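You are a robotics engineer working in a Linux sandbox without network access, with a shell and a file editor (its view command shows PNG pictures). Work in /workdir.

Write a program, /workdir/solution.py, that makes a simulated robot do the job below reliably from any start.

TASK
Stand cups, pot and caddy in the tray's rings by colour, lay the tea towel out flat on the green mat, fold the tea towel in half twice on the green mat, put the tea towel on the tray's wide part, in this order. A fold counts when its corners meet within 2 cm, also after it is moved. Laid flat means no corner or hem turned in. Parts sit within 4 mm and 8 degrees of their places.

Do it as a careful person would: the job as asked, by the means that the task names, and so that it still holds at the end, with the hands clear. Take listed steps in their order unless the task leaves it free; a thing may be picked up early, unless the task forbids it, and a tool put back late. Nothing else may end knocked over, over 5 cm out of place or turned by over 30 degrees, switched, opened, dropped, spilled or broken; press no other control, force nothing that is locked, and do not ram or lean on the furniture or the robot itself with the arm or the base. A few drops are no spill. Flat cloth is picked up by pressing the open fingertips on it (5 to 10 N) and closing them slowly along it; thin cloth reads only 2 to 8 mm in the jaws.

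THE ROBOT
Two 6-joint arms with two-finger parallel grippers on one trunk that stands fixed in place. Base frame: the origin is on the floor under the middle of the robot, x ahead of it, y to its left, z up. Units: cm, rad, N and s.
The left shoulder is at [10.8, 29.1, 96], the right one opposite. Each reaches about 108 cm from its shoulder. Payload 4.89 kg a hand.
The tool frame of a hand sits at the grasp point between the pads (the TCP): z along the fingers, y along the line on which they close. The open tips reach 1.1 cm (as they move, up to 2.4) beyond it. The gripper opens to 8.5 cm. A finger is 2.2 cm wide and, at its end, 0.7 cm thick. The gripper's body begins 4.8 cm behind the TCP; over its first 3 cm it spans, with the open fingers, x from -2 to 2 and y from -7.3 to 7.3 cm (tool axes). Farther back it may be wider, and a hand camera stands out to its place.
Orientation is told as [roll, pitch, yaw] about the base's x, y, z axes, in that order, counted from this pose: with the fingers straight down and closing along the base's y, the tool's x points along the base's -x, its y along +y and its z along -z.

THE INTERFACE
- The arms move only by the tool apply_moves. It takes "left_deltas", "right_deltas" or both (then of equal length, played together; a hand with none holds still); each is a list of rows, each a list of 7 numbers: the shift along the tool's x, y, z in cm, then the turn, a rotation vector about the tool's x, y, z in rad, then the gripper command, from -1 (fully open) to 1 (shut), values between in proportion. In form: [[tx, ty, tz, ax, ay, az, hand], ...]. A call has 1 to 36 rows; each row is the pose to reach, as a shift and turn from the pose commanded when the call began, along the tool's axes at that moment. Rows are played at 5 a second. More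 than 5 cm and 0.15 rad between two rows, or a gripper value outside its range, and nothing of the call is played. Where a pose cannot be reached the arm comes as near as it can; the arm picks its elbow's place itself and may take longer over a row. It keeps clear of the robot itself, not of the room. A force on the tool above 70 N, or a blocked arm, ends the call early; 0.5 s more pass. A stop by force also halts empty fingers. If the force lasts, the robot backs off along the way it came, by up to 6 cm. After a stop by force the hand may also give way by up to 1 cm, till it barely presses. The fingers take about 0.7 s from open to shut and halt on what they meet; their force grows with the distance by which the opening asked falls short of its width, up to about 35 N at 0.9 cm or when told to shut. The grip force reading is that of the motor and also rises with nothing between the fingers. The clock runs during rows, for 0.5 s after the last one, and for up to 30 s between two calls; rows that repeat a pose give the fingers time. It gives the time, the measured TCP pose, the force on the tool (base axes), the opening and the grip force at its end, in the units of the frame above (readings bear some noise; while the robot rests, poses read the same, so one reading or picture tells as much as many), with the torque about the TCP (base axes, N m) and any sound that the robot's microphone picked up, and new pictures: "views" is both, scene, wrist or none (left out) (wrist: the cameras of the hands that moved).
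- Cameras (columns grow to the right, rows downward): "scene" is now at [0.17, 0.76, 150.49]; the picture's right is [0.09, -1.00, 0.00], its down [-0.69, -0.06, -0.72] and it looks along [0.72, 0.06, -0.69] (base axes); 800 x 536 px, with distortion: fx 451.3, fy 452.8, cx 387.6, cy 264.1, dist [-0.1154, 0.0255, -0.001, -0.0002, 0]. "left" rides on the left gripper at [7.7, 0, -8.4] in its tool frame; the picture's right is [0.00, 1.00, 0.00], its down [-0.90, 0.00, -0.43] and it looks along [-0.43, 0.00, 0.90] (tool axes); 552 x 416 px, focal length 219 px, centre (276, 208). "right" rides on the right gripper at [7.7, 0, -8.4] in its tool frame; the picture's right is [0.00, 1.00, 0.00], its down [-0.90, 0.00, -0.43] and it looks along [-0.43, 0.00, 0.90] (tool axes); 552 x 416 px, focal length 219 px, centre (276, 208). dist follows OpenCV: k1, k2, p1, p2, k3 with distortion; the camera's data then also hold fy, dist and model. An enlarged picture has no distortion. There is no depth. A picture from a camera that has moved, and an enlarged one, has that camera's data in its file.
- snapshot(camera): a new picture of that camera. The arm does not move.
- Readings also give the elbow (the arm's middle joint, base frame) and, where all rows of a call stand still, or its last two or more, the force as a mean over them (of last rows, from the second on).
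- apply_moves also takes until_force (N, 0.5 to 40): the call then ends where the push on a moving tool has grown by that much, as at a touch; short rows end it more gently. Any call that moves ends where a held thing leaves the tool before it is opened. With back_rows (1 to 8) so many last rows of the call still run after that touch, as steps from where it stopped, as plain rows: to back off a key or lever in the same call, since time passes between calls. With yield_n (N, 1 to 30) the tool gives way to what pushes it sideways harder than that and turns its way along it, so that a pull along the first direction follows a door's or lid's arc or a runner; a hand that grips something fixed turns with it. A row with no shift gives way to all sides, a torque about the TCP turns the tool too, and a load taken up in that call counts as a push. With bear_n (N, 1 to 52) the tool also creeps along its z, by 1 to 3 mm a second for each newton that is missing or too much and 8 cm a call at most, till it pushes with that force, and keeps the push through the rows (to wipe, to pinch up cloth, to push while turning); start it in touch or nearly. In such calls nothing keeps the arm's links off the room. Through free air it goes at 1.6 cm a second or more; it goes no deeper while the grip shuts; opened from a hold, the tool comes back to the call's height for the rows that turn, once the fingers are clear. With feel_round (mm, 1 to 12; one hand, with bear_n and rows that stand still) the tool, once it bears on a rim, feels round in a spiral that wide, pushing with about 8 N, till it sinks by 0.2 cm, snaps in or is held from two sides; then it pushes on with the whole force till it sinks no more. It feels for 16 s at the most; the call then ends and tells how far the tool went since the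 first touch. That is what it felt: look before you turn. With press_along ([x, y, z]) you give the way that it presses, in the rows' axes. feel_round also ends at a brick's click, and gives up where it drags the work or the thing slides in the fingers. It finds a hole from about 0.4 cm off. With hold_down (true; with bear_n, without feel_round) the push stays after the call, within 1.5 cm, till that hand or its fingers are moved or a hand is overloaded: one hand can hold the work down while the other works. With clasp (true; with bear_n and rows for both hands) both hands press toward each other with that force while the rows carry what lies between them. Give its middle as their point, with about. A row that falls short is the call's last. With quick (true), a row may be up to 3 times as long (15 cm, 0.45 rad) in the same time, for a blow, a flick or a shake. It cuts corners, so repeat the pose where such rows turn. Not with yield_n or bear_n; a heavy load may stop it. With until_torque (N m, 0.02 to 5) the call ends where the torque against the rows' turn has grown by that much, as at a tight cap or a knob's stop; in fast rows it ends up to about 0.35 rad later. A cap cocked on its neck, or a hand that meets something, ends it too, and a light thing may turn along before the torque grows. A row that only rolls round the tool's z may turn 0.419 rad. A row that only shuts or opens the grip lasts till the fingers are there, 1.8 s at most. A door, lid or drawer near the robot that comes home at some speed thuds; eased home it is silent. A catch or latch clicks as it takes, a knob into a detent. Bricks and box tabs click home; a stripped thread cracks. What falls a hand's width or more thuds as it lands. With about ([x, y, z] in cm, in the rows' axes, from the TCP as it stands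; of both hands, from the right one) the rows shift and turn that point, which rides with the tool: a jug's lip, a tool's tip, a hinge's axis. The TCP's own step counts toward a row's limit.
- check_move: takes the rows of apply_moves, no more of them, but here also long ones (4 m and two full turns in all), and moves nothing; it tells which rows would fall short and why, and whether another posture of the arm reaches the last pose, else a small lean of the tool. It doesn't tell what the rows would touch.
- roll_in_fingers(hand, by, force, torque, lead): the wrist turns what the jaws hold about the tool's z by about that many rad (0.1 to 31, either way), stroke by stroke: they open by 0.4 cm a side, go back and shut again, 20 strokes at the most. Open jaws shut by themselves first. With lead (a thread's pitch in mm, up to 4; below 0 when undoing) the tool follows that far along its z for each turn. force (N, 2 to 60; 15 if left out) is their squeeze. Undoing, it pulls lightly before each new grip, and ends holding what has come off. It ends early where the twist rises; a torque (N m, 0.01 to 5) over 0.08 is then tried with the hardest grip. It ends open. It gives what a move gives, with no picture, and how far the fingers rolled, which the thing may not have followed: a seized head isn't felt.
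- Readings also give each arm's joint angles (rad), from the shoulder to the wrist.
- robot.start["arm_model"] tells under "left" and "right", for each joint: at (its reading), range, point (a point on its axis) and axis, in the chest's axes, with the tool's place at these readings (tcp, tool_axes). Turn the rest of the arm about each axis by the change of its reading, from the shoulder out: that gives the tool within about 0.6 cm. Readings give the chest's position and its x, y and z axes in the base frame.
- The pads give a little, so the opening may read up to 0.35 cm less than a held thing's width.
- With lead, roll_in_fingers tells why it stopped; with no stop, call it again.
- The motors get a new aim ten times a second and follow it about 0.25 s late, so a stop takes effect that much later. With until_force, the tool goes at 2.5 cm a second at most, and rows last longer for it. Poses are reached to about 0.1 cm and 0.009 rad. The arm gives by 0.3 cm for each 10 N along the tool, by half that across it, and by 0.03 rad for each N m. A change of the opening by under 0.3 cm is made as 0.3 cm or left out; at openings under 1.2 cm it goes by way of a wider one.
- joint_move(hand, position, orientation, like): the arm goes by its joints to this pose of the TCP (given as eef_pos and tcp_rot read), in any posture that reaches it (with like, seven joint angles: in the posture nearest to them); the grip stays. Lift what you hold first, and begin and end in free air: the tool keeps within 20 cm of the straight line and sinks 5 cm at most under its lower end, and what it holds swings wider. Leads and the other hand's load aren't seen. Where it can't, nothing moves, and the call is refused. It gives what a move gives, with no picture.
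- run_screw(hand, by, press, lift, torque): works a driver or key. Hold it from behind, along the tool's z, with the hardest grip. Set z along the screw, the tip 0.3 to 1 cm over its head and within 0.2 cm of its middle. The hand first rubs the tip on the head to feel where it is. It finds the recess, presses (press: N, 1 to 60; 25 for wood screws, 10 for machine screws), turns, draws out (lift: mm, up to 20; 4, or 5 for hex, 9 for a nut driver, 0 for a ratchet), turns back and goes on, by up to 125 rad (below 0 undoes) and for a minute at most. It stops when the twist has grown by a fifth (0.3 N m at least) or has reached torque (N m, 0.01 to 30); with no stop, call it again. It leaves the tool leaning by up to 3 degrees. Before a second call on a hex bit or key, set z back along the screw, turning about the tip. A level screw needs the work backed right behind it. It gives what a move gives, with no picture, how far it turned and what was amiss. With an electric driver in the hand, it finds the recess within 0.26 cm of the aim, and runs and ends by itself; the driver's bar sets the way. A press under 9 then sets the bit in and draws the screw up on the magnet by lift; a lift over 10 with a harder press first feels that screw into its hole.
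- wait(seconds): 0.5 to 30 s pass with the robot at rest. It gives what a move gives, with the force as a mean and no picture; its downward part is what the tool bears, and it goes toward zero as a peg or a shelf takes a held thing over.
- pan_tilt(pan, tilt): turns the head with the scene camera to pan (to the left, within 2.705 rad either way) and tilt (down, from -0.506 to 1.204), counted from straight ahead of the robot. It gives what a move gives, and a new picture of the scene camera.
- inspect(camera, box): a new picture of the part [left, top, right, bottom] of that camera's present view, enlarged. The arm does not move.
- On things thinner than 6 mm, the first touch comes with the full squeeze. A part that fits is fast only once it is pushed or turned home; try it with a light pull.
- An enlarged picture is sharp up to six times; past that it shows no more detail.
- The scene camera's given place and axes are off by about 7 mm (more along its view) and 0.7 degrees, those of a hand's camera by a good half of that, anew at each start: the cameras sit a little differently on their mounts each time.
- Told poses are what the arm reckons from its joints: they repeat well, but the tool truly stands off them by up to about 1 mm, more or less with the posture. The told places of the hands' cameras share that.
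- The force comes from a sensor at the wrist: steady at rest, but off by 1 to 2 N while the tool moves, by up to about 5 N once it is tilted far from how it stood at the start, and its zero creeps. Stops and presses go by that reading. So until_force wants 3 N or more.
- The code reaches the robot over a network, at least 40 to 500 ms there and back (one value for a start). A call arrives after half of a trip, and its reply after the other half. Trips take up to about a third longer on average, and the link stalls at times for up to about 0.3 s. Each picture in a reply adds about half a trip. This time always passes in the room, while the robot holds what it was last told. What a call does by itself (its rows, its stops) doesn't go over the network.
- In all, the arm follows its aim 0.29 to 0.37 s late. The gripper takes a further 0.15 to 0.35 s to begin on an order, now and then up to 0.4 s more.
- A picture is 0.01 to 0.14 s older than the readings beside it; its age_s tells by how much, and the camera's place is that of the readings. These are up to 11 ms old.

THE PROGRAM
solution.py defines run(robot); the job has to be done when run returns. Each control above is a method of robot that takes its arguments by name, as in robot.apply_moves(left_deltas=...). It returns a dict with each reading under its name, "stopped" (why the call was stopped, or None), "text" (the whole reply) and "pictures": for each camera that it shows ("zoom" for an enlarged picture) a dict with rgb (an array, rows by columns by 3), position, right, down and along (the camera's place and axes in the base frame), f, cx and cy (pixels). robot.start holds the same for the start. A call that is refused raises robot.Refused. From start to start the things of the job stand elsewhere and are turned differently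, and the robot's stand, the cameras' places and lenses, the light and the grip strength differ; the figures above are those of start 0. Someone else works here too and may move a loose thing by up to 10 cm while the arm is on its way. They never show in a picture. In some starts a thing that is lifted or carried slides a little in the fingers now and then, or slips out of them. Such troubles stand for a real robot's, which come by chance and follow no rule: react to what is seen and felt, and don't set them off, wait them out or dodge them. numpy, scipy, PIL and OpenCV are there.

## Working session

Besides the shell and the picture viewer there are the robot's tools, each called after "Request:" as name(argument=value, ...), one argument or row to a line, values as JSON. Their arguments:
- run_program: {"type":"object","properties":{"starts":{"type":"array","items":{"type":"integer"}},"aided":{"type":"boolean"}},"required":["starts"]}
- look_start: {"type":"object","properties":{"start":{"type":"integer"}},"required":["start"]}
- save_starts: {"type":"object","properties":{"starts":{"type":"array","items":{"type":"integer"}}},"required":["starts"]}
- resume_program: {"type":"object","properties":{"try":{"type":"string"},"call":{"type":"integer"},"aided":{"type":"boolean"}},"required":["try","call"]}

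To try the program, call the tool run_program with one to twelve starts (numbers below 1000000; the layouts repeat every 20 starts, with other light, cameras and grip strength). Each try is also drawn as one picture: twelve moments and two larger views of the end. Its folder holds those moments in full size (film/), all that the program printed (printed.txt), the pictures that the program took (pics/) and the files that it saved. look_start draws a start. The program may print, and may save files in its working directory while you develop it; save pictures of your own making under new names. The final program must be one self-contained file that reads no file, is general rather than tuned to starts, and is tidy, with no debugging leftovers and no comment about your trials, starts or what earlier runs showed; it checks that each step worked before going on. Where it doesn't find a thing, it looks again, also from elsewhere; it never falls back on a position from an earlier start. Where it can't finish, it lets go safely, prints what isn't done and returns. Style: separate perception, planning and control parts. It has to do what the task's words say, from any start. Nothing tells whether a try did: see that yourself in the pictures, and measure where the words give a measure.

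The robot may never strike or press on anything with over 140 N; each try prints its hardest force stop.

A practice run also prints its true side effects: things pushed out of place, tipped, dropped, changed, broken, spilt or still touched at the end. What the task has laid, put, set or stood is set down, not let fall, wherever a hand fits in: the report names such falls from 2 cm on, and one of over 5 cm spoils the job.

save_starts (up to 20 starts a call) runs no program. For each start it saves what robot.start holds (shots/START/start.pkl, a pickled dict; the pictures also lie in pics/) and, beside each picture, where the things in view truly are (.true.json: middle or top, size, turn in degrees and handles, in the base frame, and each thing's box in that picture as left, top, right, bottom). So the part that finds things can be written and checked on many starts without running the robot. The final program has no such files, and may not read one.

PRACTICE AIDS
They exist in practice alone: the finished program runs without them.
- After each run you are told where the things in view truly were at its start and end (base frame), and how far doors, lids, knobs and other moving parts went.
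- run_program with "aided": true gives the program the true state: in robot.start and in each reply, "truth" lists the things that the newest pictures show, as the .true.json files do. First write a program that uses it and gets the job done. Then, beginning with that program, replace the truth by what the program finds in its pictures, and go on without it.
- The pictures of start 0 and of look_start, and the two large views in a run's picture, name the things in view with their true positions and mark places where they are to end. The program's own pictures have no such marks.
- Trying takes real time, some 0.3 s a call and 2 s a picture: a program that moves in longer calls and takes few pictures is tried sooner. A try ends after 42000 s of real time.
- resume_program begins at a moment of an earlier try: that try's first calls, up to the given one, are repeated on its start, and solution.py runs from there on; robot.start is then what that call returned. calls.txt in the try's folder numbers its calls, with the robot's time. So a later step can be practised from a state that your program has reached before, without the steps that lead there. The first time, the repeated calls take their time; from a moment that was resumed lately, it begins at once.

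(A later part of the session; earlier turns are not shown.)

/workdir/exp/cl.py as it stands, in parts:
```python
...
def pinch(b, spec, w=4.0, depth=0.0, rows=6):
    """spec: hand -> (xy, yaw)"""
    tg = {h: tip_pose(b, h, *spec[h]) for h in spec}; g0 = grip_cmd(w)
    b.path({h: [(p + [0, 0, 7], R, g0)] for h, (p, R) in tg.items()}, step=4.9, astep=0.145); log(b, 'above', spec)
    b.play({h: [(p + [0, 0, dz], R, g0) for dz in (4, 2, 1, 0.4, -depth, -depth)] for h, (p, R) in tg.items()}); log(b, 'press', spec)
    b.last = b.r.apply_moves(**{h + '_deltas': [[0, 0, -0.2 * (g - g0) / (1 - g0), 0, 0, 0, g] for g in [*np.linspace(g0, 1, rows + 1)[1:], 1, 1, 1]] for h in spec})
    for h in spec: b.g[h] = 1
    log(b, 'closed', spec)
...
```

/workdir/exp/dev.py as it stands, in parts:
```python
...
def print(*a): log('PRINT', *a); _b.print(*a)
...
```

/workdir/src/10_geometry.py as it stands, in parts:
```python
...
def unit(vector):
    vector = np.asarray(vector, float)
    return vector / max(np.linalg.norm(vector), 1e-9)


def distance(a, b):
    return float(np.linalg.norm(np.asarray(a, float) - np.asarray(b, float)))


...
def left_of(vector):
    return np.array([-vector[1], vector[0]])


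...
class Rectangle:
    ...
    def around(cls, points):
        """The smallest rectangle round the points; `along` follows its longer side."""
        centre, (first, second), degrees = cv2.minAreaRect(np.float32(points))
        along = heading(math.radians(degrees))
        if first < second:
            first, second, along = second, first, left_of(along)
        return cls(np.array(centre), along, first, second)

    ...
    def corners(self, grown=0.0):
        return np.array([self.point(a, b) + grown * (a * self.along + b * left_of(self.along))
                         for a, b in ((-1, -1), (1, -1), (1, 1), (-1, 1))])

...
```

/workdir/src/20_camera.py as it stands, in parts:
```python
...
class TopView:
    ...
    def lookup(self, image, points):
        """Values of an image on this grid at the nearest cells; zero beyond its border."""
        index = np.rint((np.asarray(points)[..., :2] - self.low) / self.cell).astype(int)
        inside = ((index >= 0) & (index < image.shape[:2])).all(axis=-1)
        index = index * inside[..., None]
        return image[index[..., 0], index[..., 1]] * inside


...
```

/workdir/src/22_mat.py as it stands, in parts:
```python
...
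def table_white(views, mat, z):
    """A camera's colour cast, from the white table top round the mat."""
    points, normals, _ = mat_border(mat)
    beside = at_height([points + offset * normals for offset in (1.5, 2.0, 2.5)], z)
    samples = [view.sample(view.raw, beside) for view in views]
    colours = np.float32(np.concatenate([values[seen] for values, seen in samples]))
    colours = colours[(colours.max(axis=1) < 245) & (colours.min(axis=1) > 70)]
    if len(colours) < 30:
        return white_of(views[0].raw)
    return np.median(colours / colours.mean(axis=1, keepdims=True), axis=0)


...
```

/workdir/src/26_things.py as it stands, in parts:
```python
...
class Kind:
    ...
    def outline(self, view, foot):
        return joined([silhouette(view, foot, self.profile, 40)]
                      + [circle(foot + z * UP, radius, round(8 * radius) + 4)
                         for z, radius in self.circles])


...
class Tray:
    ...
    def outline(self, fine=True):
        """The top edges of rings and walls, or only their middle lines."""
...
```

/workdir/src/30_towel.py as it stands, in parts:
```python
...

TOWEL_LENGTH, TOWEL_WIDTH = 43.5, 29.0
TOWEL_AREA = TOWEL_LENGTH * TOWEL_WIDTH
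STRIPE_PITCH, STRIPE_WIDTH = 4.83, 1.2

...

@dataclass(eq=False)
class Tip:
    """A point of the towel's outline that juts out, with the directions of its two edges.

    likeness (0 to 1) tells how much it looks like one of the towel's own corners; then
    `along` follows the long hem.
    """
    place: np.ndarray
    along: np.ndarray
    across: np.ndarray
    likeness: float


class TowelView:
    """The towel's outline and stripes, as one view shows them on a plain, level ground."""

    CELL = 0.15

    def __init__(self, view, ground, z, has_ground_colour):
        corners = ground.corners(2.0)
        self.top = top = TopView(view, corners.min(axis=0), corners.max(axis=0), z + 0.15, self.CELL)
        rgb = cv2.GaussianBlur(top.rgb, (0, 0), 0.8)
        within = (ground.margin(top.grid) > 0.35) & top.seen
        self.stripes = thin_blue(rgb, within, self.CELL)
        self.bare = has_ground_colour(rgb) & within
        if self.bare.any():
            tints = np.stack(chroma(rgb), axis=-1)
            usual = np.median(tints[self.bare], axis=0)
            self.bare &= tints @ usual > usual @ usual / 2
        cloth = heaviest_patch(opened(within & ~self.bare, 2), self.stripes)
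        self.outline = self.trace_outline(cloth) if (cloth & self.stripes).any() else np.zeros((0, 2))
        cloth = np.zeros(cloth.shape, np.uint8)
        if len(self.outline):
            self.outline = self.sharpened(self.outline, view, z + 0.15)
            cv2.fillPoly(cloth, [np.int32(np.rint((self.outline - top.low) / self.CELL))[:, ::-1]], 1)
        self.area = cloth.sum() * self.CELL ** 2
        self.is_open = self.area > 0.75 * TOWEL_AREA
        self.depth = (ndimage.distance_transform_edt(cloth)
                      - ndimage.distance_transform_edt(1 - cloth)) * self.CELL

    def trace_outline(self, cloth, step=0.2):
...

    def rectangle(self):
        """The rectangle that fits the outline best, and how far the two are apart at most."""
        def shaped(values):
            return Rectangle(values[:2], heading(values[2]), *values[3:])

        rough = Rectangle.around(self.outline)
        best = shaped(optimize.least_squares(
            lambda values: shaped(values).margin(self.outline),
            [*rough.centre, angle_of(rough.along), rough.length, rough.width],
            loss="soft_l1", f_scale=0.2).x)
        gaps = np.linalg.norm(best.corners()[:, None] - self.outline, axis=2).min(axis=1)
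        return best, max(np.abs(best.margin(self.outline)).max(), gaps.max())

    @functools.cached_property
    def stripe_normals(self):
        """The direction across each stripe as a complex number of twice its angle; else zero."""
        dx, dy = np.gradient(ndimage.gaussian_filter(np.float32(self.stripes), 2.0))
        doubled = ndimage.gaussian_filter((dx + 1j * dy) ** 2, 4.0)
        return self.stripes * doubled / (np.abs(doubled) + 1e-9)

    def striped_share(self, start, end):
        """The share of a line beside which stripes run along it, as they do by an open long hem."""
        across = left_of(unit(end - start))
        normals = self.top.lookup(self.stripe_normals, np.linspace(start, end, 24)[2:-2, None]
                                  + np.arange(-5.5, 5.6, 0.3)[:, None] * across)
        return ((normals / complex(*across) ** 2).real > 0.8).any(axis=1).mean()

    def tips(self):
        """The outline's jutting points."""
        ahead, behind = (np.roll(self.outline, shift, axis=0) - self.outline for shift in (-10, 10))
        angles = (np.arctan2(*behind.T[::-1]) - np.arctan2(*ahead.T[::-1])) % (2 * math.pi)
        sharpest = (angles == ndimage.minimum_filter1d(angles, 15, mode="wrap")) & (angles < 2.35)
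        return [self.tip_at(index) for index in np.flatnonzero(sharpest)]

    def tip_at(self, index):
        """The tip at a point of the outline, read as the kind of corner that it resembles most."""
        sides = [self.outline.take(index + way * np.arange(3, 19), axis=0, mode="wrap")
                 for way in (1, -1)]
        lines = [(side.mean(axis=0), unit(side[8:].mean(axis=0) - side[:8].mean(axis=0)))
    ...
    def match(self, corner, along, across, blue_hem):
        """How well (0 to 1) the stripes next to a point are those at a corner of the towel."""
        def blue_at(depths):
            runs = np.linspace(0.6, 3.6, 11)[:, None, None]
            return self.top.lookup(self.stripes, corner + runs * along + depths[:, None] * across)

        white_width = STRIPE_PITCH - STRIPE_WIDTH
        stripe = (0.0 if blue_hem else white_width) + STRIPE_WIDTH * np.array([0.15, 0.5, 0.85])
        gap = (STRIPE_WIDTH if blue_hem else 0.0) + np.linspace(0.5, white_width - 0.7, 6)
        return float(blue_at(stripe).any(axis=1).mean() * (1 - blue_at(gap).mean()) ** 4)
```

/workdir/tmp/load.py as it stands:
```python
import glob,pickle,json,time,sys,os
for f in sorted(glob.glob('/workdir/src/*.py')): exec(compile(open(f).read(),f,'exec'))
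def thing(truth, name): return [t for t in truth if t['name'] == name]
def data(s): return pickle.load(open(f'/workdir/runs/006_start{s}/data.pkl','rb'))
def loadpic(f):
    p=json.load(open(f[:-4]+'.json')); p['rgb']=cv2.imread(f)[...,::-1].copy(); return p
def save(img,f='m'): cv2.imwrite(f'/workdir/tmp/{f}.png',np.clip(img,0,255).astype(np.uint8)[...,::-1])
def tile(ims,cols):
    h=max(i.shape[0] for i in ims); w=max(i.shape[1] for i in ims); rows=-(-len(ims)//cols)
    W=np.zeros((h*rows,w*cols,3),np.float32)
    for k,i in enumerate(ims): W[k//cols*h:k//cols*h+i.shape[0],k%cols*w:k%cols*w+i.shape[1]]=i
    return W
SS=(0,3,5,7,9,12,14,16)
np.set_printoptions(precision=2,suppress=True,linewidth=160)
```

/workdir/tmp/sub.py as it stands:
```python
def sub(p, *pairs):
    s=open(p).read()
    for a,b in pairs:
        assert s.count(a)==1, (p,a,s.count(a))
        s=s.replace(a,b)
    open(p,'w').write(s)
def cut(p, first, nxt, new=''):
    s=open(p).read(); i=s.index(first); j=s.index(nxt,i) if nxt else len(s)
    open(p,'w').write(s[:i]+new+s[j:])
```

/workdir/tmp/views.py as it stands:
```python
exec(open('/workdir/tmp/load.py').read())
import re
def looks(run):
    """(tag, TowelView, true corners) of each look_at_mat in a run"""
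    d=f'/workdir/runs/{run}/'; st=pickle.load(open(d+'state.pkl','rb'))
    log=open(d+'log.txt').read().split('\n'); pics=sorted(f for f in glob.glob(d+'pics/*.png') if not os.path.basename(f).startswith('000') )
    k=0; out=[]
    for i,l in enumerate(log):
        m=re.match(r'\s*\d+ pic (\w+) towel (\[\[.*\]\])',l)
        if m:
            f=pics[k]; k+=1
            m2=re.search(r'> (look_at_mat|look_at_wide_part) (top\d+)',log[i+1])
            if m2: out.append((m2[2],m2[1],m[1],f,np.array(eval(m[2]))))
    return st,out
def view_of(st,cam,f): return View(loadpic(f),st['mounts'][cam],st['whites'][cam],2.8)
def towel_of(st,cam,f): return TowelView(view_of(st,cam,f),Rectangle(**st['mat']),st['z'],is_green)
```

```bash
cd /workdir; cat tmp/sub.py; cp -r src old/src_ctx7
cat > tmp/e1.py <<'E'
exec(open('/workdir/tmp/sub.py').read())
with open('src/10_geometry.py','a') as f: f.write('''

@dataclass
class Quadrangle:
    """Four corners: near right, far right, far left, near left."""
    corners: np.ndarray

    @classmethod
    def fitting(cls, points):
        """The quadrangle whose sides pass closest to the points of an outline."""
        rough = Rectangle.around(points).corners()
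        rough = np.roll(rough, -np.argmin(rough.sum(axis=1)), axis=0)
        fit = optimize.least_squares(lambda values: cls(values.reshape(4, 2)).margin(points),
                                     rough.ravel(), loss="soft_l1", f_scale=0.2)
        return cls(fit.x.reshape(4, 2))

    @property
    def sides(self):
        return list(zip(self.corners, np.roll(self.corners, -1, axis=0)))

    @property
    def depths(self):
        """The lengths of the right and of the left side."""
        return np.array([distance(*side) for side in self.sides[0::2]])

    @property
    def breadths(self):
        """The lengths of the far and of the near side."""
        return np.array([distance(*side) for side in self.sides[1::2]])

    @property
    def diagonals(self):
        """Both diagonals, the shorter one first, each as its left end and its right end."""
        return sorted((self.corners[[2, 0]], self.corners[[3, 1]]), key=lambda ends: distance(*ends))

    @property
    def skew(self):
        return distance(*self.diagonals[1]) - distance(*self.diagonals[0])

    def point(self, ahead, aside):
        """The point at these shares (-1 to 1) of the way from the middle to the far and left side."""
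        return np.array([(1 + a * ahead) * (1 + b * aside) / 4
                         for a, b in ((-1, -1), (1, -1), (1, 1), (-1, 1))]) @ self.corners

    def margin(self, points):
        """How far inside the outline each point lies; negative outside."""
        return np.min([(points - a) @ left_of(unit(b - a)) for a, b in self.sides], axis=0)

    def misfit(self, points):
        """How far at most an outline strays from the sides, or falls short of the corners."""
        gaps = np.linalg.norm(self.corners[:, None] - points, axis=2).min(axis=1)
        return max(np.abs(self.margin(points)).max(), gaps.max())
''')
sub('src/30_towel.py',
 ('43.5, 29.0','43.3, 29.4'),('4.83, 1.2','4.92, 1.03'),
 ('white_width = STRIPE_PITCH - STRIPE_WIDTH','white_width = TOWEL_WIDTH % STRIPE_PITCH - STRIPE_WIDTH'))
cut('src/30_towel.py','    def rectangle(self):','    @functools.cached_property\n    def stripe_normals','''    @functools.cached_property
    def quadrangle(self):
        return Quadrangle.fitting(self.outline)

    def middle_line_near(self, spot, across):
        """The point of the top layer's lengthwise middle line next to a spot, told by the stripes."""
        depths = np.arange(0.05, TOWEL_WIDTH, 0.1)
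        pattern = (depths % STRIPE_PITCH < STRIPE_WIDTH) - STRIPE_WIDTH / STRIPE_PITCH
        band = spot + np.arange(-1.5, 1.51, 0.15)[:, None, None, None] * left_of(across)
        shifts, options = np.arange(-2.0, 2.01, 0.05), []
        for from_blue_hem in (1, -1):
            offsets = shifts[:, None] + from_blue_hem * (depths - TOWEL_WIDTH / 2)
            blue = self.top.lookup(self.stripes, band + offsets[..., None] * across).mean(axis=0)
            fits = ndimage.gaussian_filter1d(blue @ pattern, 4.0)
            options.append((fits.max(), shifts[np.argmax(fits)]))
        return spot + max(options)[1] * across

''')
sub('src/22_mat.py',
 ('for offset in (1.5, 2.0, 2.5)]','for offset in (1.5, 2.2, 3.0, 4.0)]'),
 ('''    colours = colours[(colours.max(axis=1) < 245) & (colours.min(axis=1) > 70)]
''','''    bright = colours.min(axis=1) > 0.6 * np.percentile(np.append(colours.min(axis=1), 115), 90)
    colours = colours[bright & (colours.max(axis=1) < 245)]
'''))
E
python3 tmp/e1.py
cat > tmp/t_q.py <<'E'
exec(open('/workdir/tmp/views.py').read())
for s in (21,23,25,26,28,29,30,32,37):
    st,ls=looks(f'022_start{s}')
    for tag,kind,cam,f,c in ls:
        if kind!='look_at_mat': continue
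        tw=towel_of(st,cam,f)
        if tw.area>1080 or 620<tw.area<700:
            q=tw.quadrangle; c2=c[:,:2]
            err=[np.round(c2[np.argmin(np.linalg.norm(c2-k,axis=1))]-k,1) for k in q.corners]
            out=f"{s} {tag} a{tw.area:.0f} d{q.depths} b{q.breadths} skew {q.skew:.1f} mf {q.misfit(tw.outline):.1f}"
            if tw.area>1080: print(out,'true skew',round(abs(distance(c2[0],c2[2])-distance(c2[1],c2[3])),1),'maxerr',round(float(np.max(np.linalg.norm(err,axis=1))),1),'z',c[:,2].max())
            elif q.misfit(tw.outline)<1.6:
                ac=unit(q.point(1,0)-q.point(-1,0)); a,b=(tw.middle_line_near(q.point(0,k),ac) for k in (0.55,-0.75))
                w=unit(a-b); e=b+((q.point(0,-1)-b)@w)*w
                print(out,'HALF top mid',e,'delta',round(2*(q.point(0,-1)-e)@ac,2),'true',(c2[0]+c2[1])/2,(c2[2]+c2[3])/2)
E
python3 tmp/t_q.py
```

```text
def sub(p, *pairs):
    s=open(p).read()
    for a,b in pairs:
        assert s.count(a)==1, (p,a,s.count(a))
        s=s.replace(a,b)
    open(p,'w').write(s)
def cut(p, first, nxt, new=''):
    s=open(p).read(); i=s.index(first); j=s.index(nxt,i) if nxt else len(s)
    open(p,'w').write(s[:i]+new+s[j:])
21 top3 a1143 d[25.35 27.76] b[42.3  43.54] skew 1.8 mf 2.0 true skew 3.0 maxerr 2.5 z 72.1
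21 top4 a1271 d[29.37 29.32] b[42.46 43.83] skew 2.0 mf 1.2 true skew 3.1 maxerr 1.2 z 72.1
21 top5 a1207 d[26.66 28.53] b[43.18 43.76] skew 2.2 mf 0.9 true skew 4.4 maxerr 2.1 z 72.1
21 top6 a1285 d[29.43 29.37] b[43.26 43.6 ] skew 1.4 mf 1.1 true skew 2.2 maxerr 1.1 z 72.3
21 top7 a1190 d[27.12 27.56] b[43.38 43.73] skew 1.4 mf 2.4 true skew 4.3 maxerr 4.5 z 72.4
21 top8 a1286 d[29.36 29.4 ] b[43.37 43.82] skew 1.1 mf 2.2 true skew 5.5 maxerr 4.4 z 72.2
21 top9 a1210 d[27.56 27.86] b[43.74 43.25] skew 0.8 mf 2.3 true skew 5.5 maxerr 4.3 z 72.2
21 top10 a1286 d[29.44 29.17] b[43.67 43.7 ] skew 1.0 mf 2.1 true skew 5.2 maxerr 4.2 z 72.1
21 top11 a1184 d[26.17 27.75] b[43.53 43.74] skew 0.5 mf 2.1 true skew 4.0 maxerr 4.0 z 72.1
21 top12 a1288 d[29.53 29.21] b[43.41 43.89] skew 1.2 mf 2.0 true skew 5.2 maxerr 4.0 z 72.1
21 top13 a1153 d[25.86 26.67] b[43.93 43.02] skew 0.3 mf 2.3 true skew 4.7 maxerr 4.0 z 72.6
23 top5 a1152 d[26.59 26.11] b[42.77 43.78] skew 1.1 mf 0.7 true skew 0.8 maxerr 1.1 z 72.1
23 top6 a1281 d[29.4  29.33] b[42.82 43.7 ] skew 0.7 mf 0.5 true skew 0.7 maxerr 0.5 z 72.1
25 top4 a1158 d[26.77 26.39] b[43.77 42.52] skew 2.2 mf 1.0 true skew 2.9 maxerr 1.6 z 72.2
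25 top5 a1269 d[29.2  29.17] b[43.49 42.78] skew 2.2 mf 0.5 true skew 1.9 maxerr 0.5 z 72.1
25 top6 a662 d[30.4  29.54] b[21.62 22.01] skew 0.5 mf 0.7 HALF top mid [ 74.64 -23.48] delta 1.02 true [ 74.65 -23.35] [ 75.75 -22.8 ]
26 top4 a1082 d[24.55 24.5 ] b[43.52 43.75] skew 1.4 mf 0.9 true skew 2.1 maxerr 2.8 z 72.1
26 top5 a1172 d[26.93 26.37] b[43.4  43.55] skew 1.2 mf 0.8 true skew 2.4 maxerr 2.6 z 72.1
26 top6 a1094 d[25.09 24.51] b[43.45 43.94] skew 1.7 mf 0.9 true skew 2.2 maxerr 2.7 z 72.1
26 top7 a1174 d[27.03 26.25] b[43.35 43.82] skew 1.2 mf 0.7 true skew 2.5 maxerr 2.5 z 72.1
26 top8 a1092 d[24.75 24.75] b[43.19 44.1 ] skew 1.8 mf 0.9 true skew 3.3 maxerr 2.5 z 72.1
26 top9 a1173 d[27.12 26.04] b[43.36 43.98] skew 1.2 mf 0.6 true skew 2.4 maxerr 2.4 z 72.1
26 top10 a1098 d[25.34 24.4 ] b[43.38 44.02] skew 1.2 mf 1.1 true skew 1.8 maxerr 1.9 z 72.2
26 top11 a1181 d[27.12 26.42] b[43.38 44.  ] skew 1.1 mf 0.6 true skew 1.3 maxerr 1.6 z 72.1
26 top12 a1099 d[24.33 25.53] b[43.31 44.16] skew 2.2 mf 0.9 true skew 3.0 maxerr 2.0 z 72.1
26 top13 a1184 d[27.28 26.35] b[43.38 44.04] skew 1.1 mf 0.5 true skew 1.7 maxerr 1.7 z 72.1
28 top4 a1251 d[28.45 29.21] b[43.38 42.96] skew 2.6 mf 1.0 true skew 3.8 maxerr 2.6 z 73.5
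28 top5 a1268 d[29.42 29.05] b[43.2  42.89] skew 2.4 mf 0.7 true skew 1.6 maxerr 0.7 z 73.4
28 top6 a1166 d[26.37 26.48] b[43.33 44.04] skew 1.2 mf 0.9 true skew 1.1 maxerr 0.7 z 72.9
28 top7 a1291 d[29.43 29.31] b[43.51 43.74] skew 1.2 mf 0.4 true skew 1.0 maxerr 0.4 z 72.2
28 top8 a664 d[30.1  29.63] b[21.76 22.17] skew 0.2 mf 0.8 HALF top mid [ 74.73 -23.75] delta 0.64 true [ 74.7 -23.3] [ 75.4 -22.5]
29 top4 a1199 d[29.46 29.4 ] b[38.18 43.27] skew 4.9 mf 2.2 true skew 5.2 maxerr 5.2 z 72.1
29 top5 a1212 d[28.11 27.21] b[43.52 43.44] skew 1.9 mf 0.9 true skew 2.3 maxerr 2.5 z 72.9
29 top6 a1288 d[29.49 29.37] b[43.45 43.39] skew 1.2 mf 1.0 true skew 2.9 maxerr 2.2 z 72.1
29 top7 a1134 d[25.78 25.66] b[43.41 43.91] skew 1.1 mf 0.9 true skew 2.3 maxerr 1.9 z 72.1
29 top8 a1292 d[29.43 29.47] b[43.41 43.57] skew 1.1 mf 1.1 true skew 3.0 maxerr 2.2 z 72.2
29 top9 a1139 d[25.75 25.66] b[43.38 43.99] skew 1.2 mf 1.9 true skew 2.0 maxerr 2.2 z 72.1
29 top10 a1294 d[29.5  29.54] b[43.43 43.59] skew 1.1 mf 1.1 true skew 2.8 maxerr 2.3 z 72.2
29 top11 a1144 d[26.01 25.82] b[43.42 43.97] skew 1.1 mf 1.0 true skew 2.6 maxerr 2.1 z 72.1
29 top12 a1296 d[29.49 29.55] b[43.57 43.53] skew 0.9 mf 1.2 true skew 2.7 maxerr 2.3 z 72.2
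29 top13 a1163 d[26.48 26.41] b[43.5  43.68] skew 1.0 mf 1.0 true skew 2.0 maxerr 2.3 z 72.2
30 top3 a1104 d[24.17 26.83] b[43.46 42.26] skew 0.2 mf 1.2 true skew 0.4 maxerr 1.9 z 72.1
30 top4 a1274 d[29.02 29.51] b[43.26 43.1 ] skew 0.4 mf 0.5 true skew 0.2 maxerr 0.4 z 72.3
32 top6 a1094 d[23.91 26.31] b[43.24 43.28] skew 3.1 mf 0.6 true skew 3.8 maxerr 2.7 z 74.2
32 top7 a1275 d[28.8  29.56] b[42.88 43.8 ] skew 0.8 mf 0.8 true skew 0.9 maxerr 0.8 z 73.0
32 top8 a668 d[30.15 30.01] b[22.   21.87] skew 0.3 mf 0.9 HALF top mid [ 75.09 -23.25] delta -1.13 true [ 74.85 -23.25] [ 74.4 -22.4]
37 top3 a1130 d[25.57 26.  ] b[42.69 44.07] skew 1.6 mf 0.8 true skew 2.2 maxerr 0.9 z 72.1
37 top4 a1287 d[29.5  29.41] b[43.01 43.65] skew 1.3 mf 0.5 true skew 1.7 maxerr 0.6 z 72.2
37 top5 a670 d[30.53 29.57] b[21.99 22.11] skew 0.4 mf 0.4 HALF top mid [ 74.59 -24.55] delta 1.39 true [ 74.6  -24.45] [ 75.55 -24.2 ]
```

```bash
cd /workdir; cat > tmp/t_q2.py <<'E'
exec(open('/workdir/tmp/views.py').read())
for s,tags in ((23,(6,7)),(25,(5,6)),(28,(5,7,8)),(30,(4,)),(32,(7,8)),(37,(4,5)),(29,(6,8)),(21,(4,6))):
    st,ls=looks(f'022_start{s}')
    for tag,kind,cam,f,c in ls:
        if int(tag[3:]) not in tags: continue
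        tw=towel_of(st,cam,f); q=tw.quadrangle; c2=c[:,:2]; mid=q.point(0,0)
        out=[]
        for i,k in enumerate(q.corners):
            d=unit(unit(k-q.corners[i-1])+unit(k-q.corners[(i+1)%4]))
            out.append(tw.tip_at(np.argmax(tw.outline@d)).place)
        q2=Quadrangle(np.array(out))
        T=np.array([c2[np.argmin(np.linalg.norm(c2-k,axis=1))] for k in q.corners])
        print(s,tag,'fit',np.round(np.linalg.norm(q.corners-T,axis=1),1),'tips',np.round(np.linalg.norm(q2.corners-T,axis=1),1),'skew %.1f %.1f true %.1f'%(q.skew,q2.skew,Quadrangle(T).skew),'mf %.1f %.1f'%(q.misfit(tw.outline),q2.misfit(tw.outline)),q2.depths,q2.breadths, np.round((q2.corners-T).mean(axis=0),2))
E
python3 tmp/t_q2.py; python3 - <<'E'
exec(open('/workdir/tmp/load.py').read())
print(sorted(os.listdir('/workdir/runs/022_start35/pics')))
E
```

```text
23 top6 fit [0.1 0.3 0.1 0.5] tips [0.1 0.2 0.1 0.2] skew 0.7 0.5 true 0.7 mf 0.5 0.6 [29.26 29.44] [43.41 43.08] [ 0.07 -0.12]
23 top7 fit [ 1.9  0.3 21.5 19. ] tips [ 0.3  0.2 21.5 20.3] skew 1.7 0.1 true 1.8 mf 2.1 1.9 [29.45 29.24] [21.59 22.75] [ 0.37 10.43]
25 top5 fit [0.2 0.4 0.5 0.3] tips [0.1 0.2 0.2 0.2] skew 2.2 1.8 true 1.9 mf 0.5 0.5 [29.01 29.23] [42.99 42.63] [0.02 0.08]
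25 top6 fit [ 0.1  0.7 21.  21.3] tips [ 0.   0.3 21.3 21.4] skew 0.5 0.3 true 1.1 mf 0.7 0.4 [30.3  29.45] [21.53 22.09] [-0.3 10.6]
28 top5 fit [0.3 0.2 0.6 0.3] tips [0.3 0.2 1.4 0.1] skew 2.4 3.3 true 1.6 mf 0.7 0.7 [28.92 30.  ] [43.28 42.56] [0.28 0.23]
28 top7 fit [0.3 0.2 0.4 0.3] tips [0.3 0.  0.7 0.2] skew 1.2 1.8 true 1.0 mf 0.4 0.6 [29.24 29.8 ] [43.42 43.24] [0.19 0.05]
28 top8 fit [ 0.5  0.8 20.9 20.5] tips [ 0.1  1.  21.1 20.6] skew 0.2 0.1 true 1.4 mf 0.8 0.6 [30.36 29.57] [21.45 21.84] [ 0.03 10.45]
30 top4 fit [0.4 0.4 0.2 0.3] tips [0.2 0.1 0.1 0.2] skew 0.4 0.3 true 0.2 mf 0.5 0.4 [28.45 29.5 ] [43.28 42.82] [ 0.05 -0.05]
32 top7 fit [0.3 0.8 0.6 0.7] tips [0.5 0.1 0.1 0.7] skew 0.8 1.2 true 0.9 mf 0.8 0.8 [28.17 29.53] [43.03 44.28] [-0.16  0.06]
32 top8 fit [ 0.9  0.2 21.1 21. ] tips [ 0.6  0.3 21.1 20.8] skew 0.3 0.4 true 0.9 mf 0.9 0.6 [29.82 30.26] [22.29 21.81] [ 0.16 10.38]
37 top4 fit [0.2 0.2 0.1 0.6] tips [0.  0.3 0.3 0.2] skew 1.3 1.7 true 1.7 mf 0.5 0.4 [29.52 29.59] [42.94 43.22] [0.11 0.14]
37 top5 fit [ 0.   0.3 21.7 21.7] tips [ 0.   0.2 21.7 21.7] skew 0.4 0.2 true 0.7 mf 0.4 0.5 [30.51 30.05] [21.62 22.12] [-0.14 10.9 ]
29 top6 fit [0.2 2.2 0.2 0.4] tips [0.2 1.9 0.1 0.1] skew 1.2 2.1 true 2.9 mf 1.0 1.2 [29.59 29.51] [42.35 43.17] [ 0.52 -0.04]
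29 top8 fit [0.6 2.2 0.1 0.3] tips [0.4 2.1 0.  0.1] skew 1.1 1.8 true 3.0 mf 1.1 1.3 [29.76 29.55] [42.15 43.11] [ 0.59 -0.09]
21 top4 fit [0.5 1.2 0.2 1.2] tips [0.1 0.2 0.1 0.2] skew 2.0 3.1 true 3.1 mf 1.2 1.4 [29.36 29.27] [41.27 42.46] [0.07 0.01]
21 top6 fit [0.4 1.2 0.4 0.7] tips [0.2 0.2 0.5 0. ] skew 1.4 2.7 true 2.2 mf 1.1 1.1 [29.3  29.23] [42.55 42.73] [0.04 0.1 ]
['000_left.json', '000_left.png', '000_right.json', '000_right.png', '000_scene.json', '000_scene.png', '002_right.json', '002_right.png', '005_scene.json', '005_scene.png', '012_right.json', '012_right.png', '013_left.json', '013_left.png', '015_right.json', '015_right.png', '016_left.json', '016_left.png', '019_right.json', '019_right.png', '020_left.json', '020_left.png', '022_right.json', '022_right.png', '023_left.json', '023_left.png', '026_zoom.json', '026_zoom.png']
```

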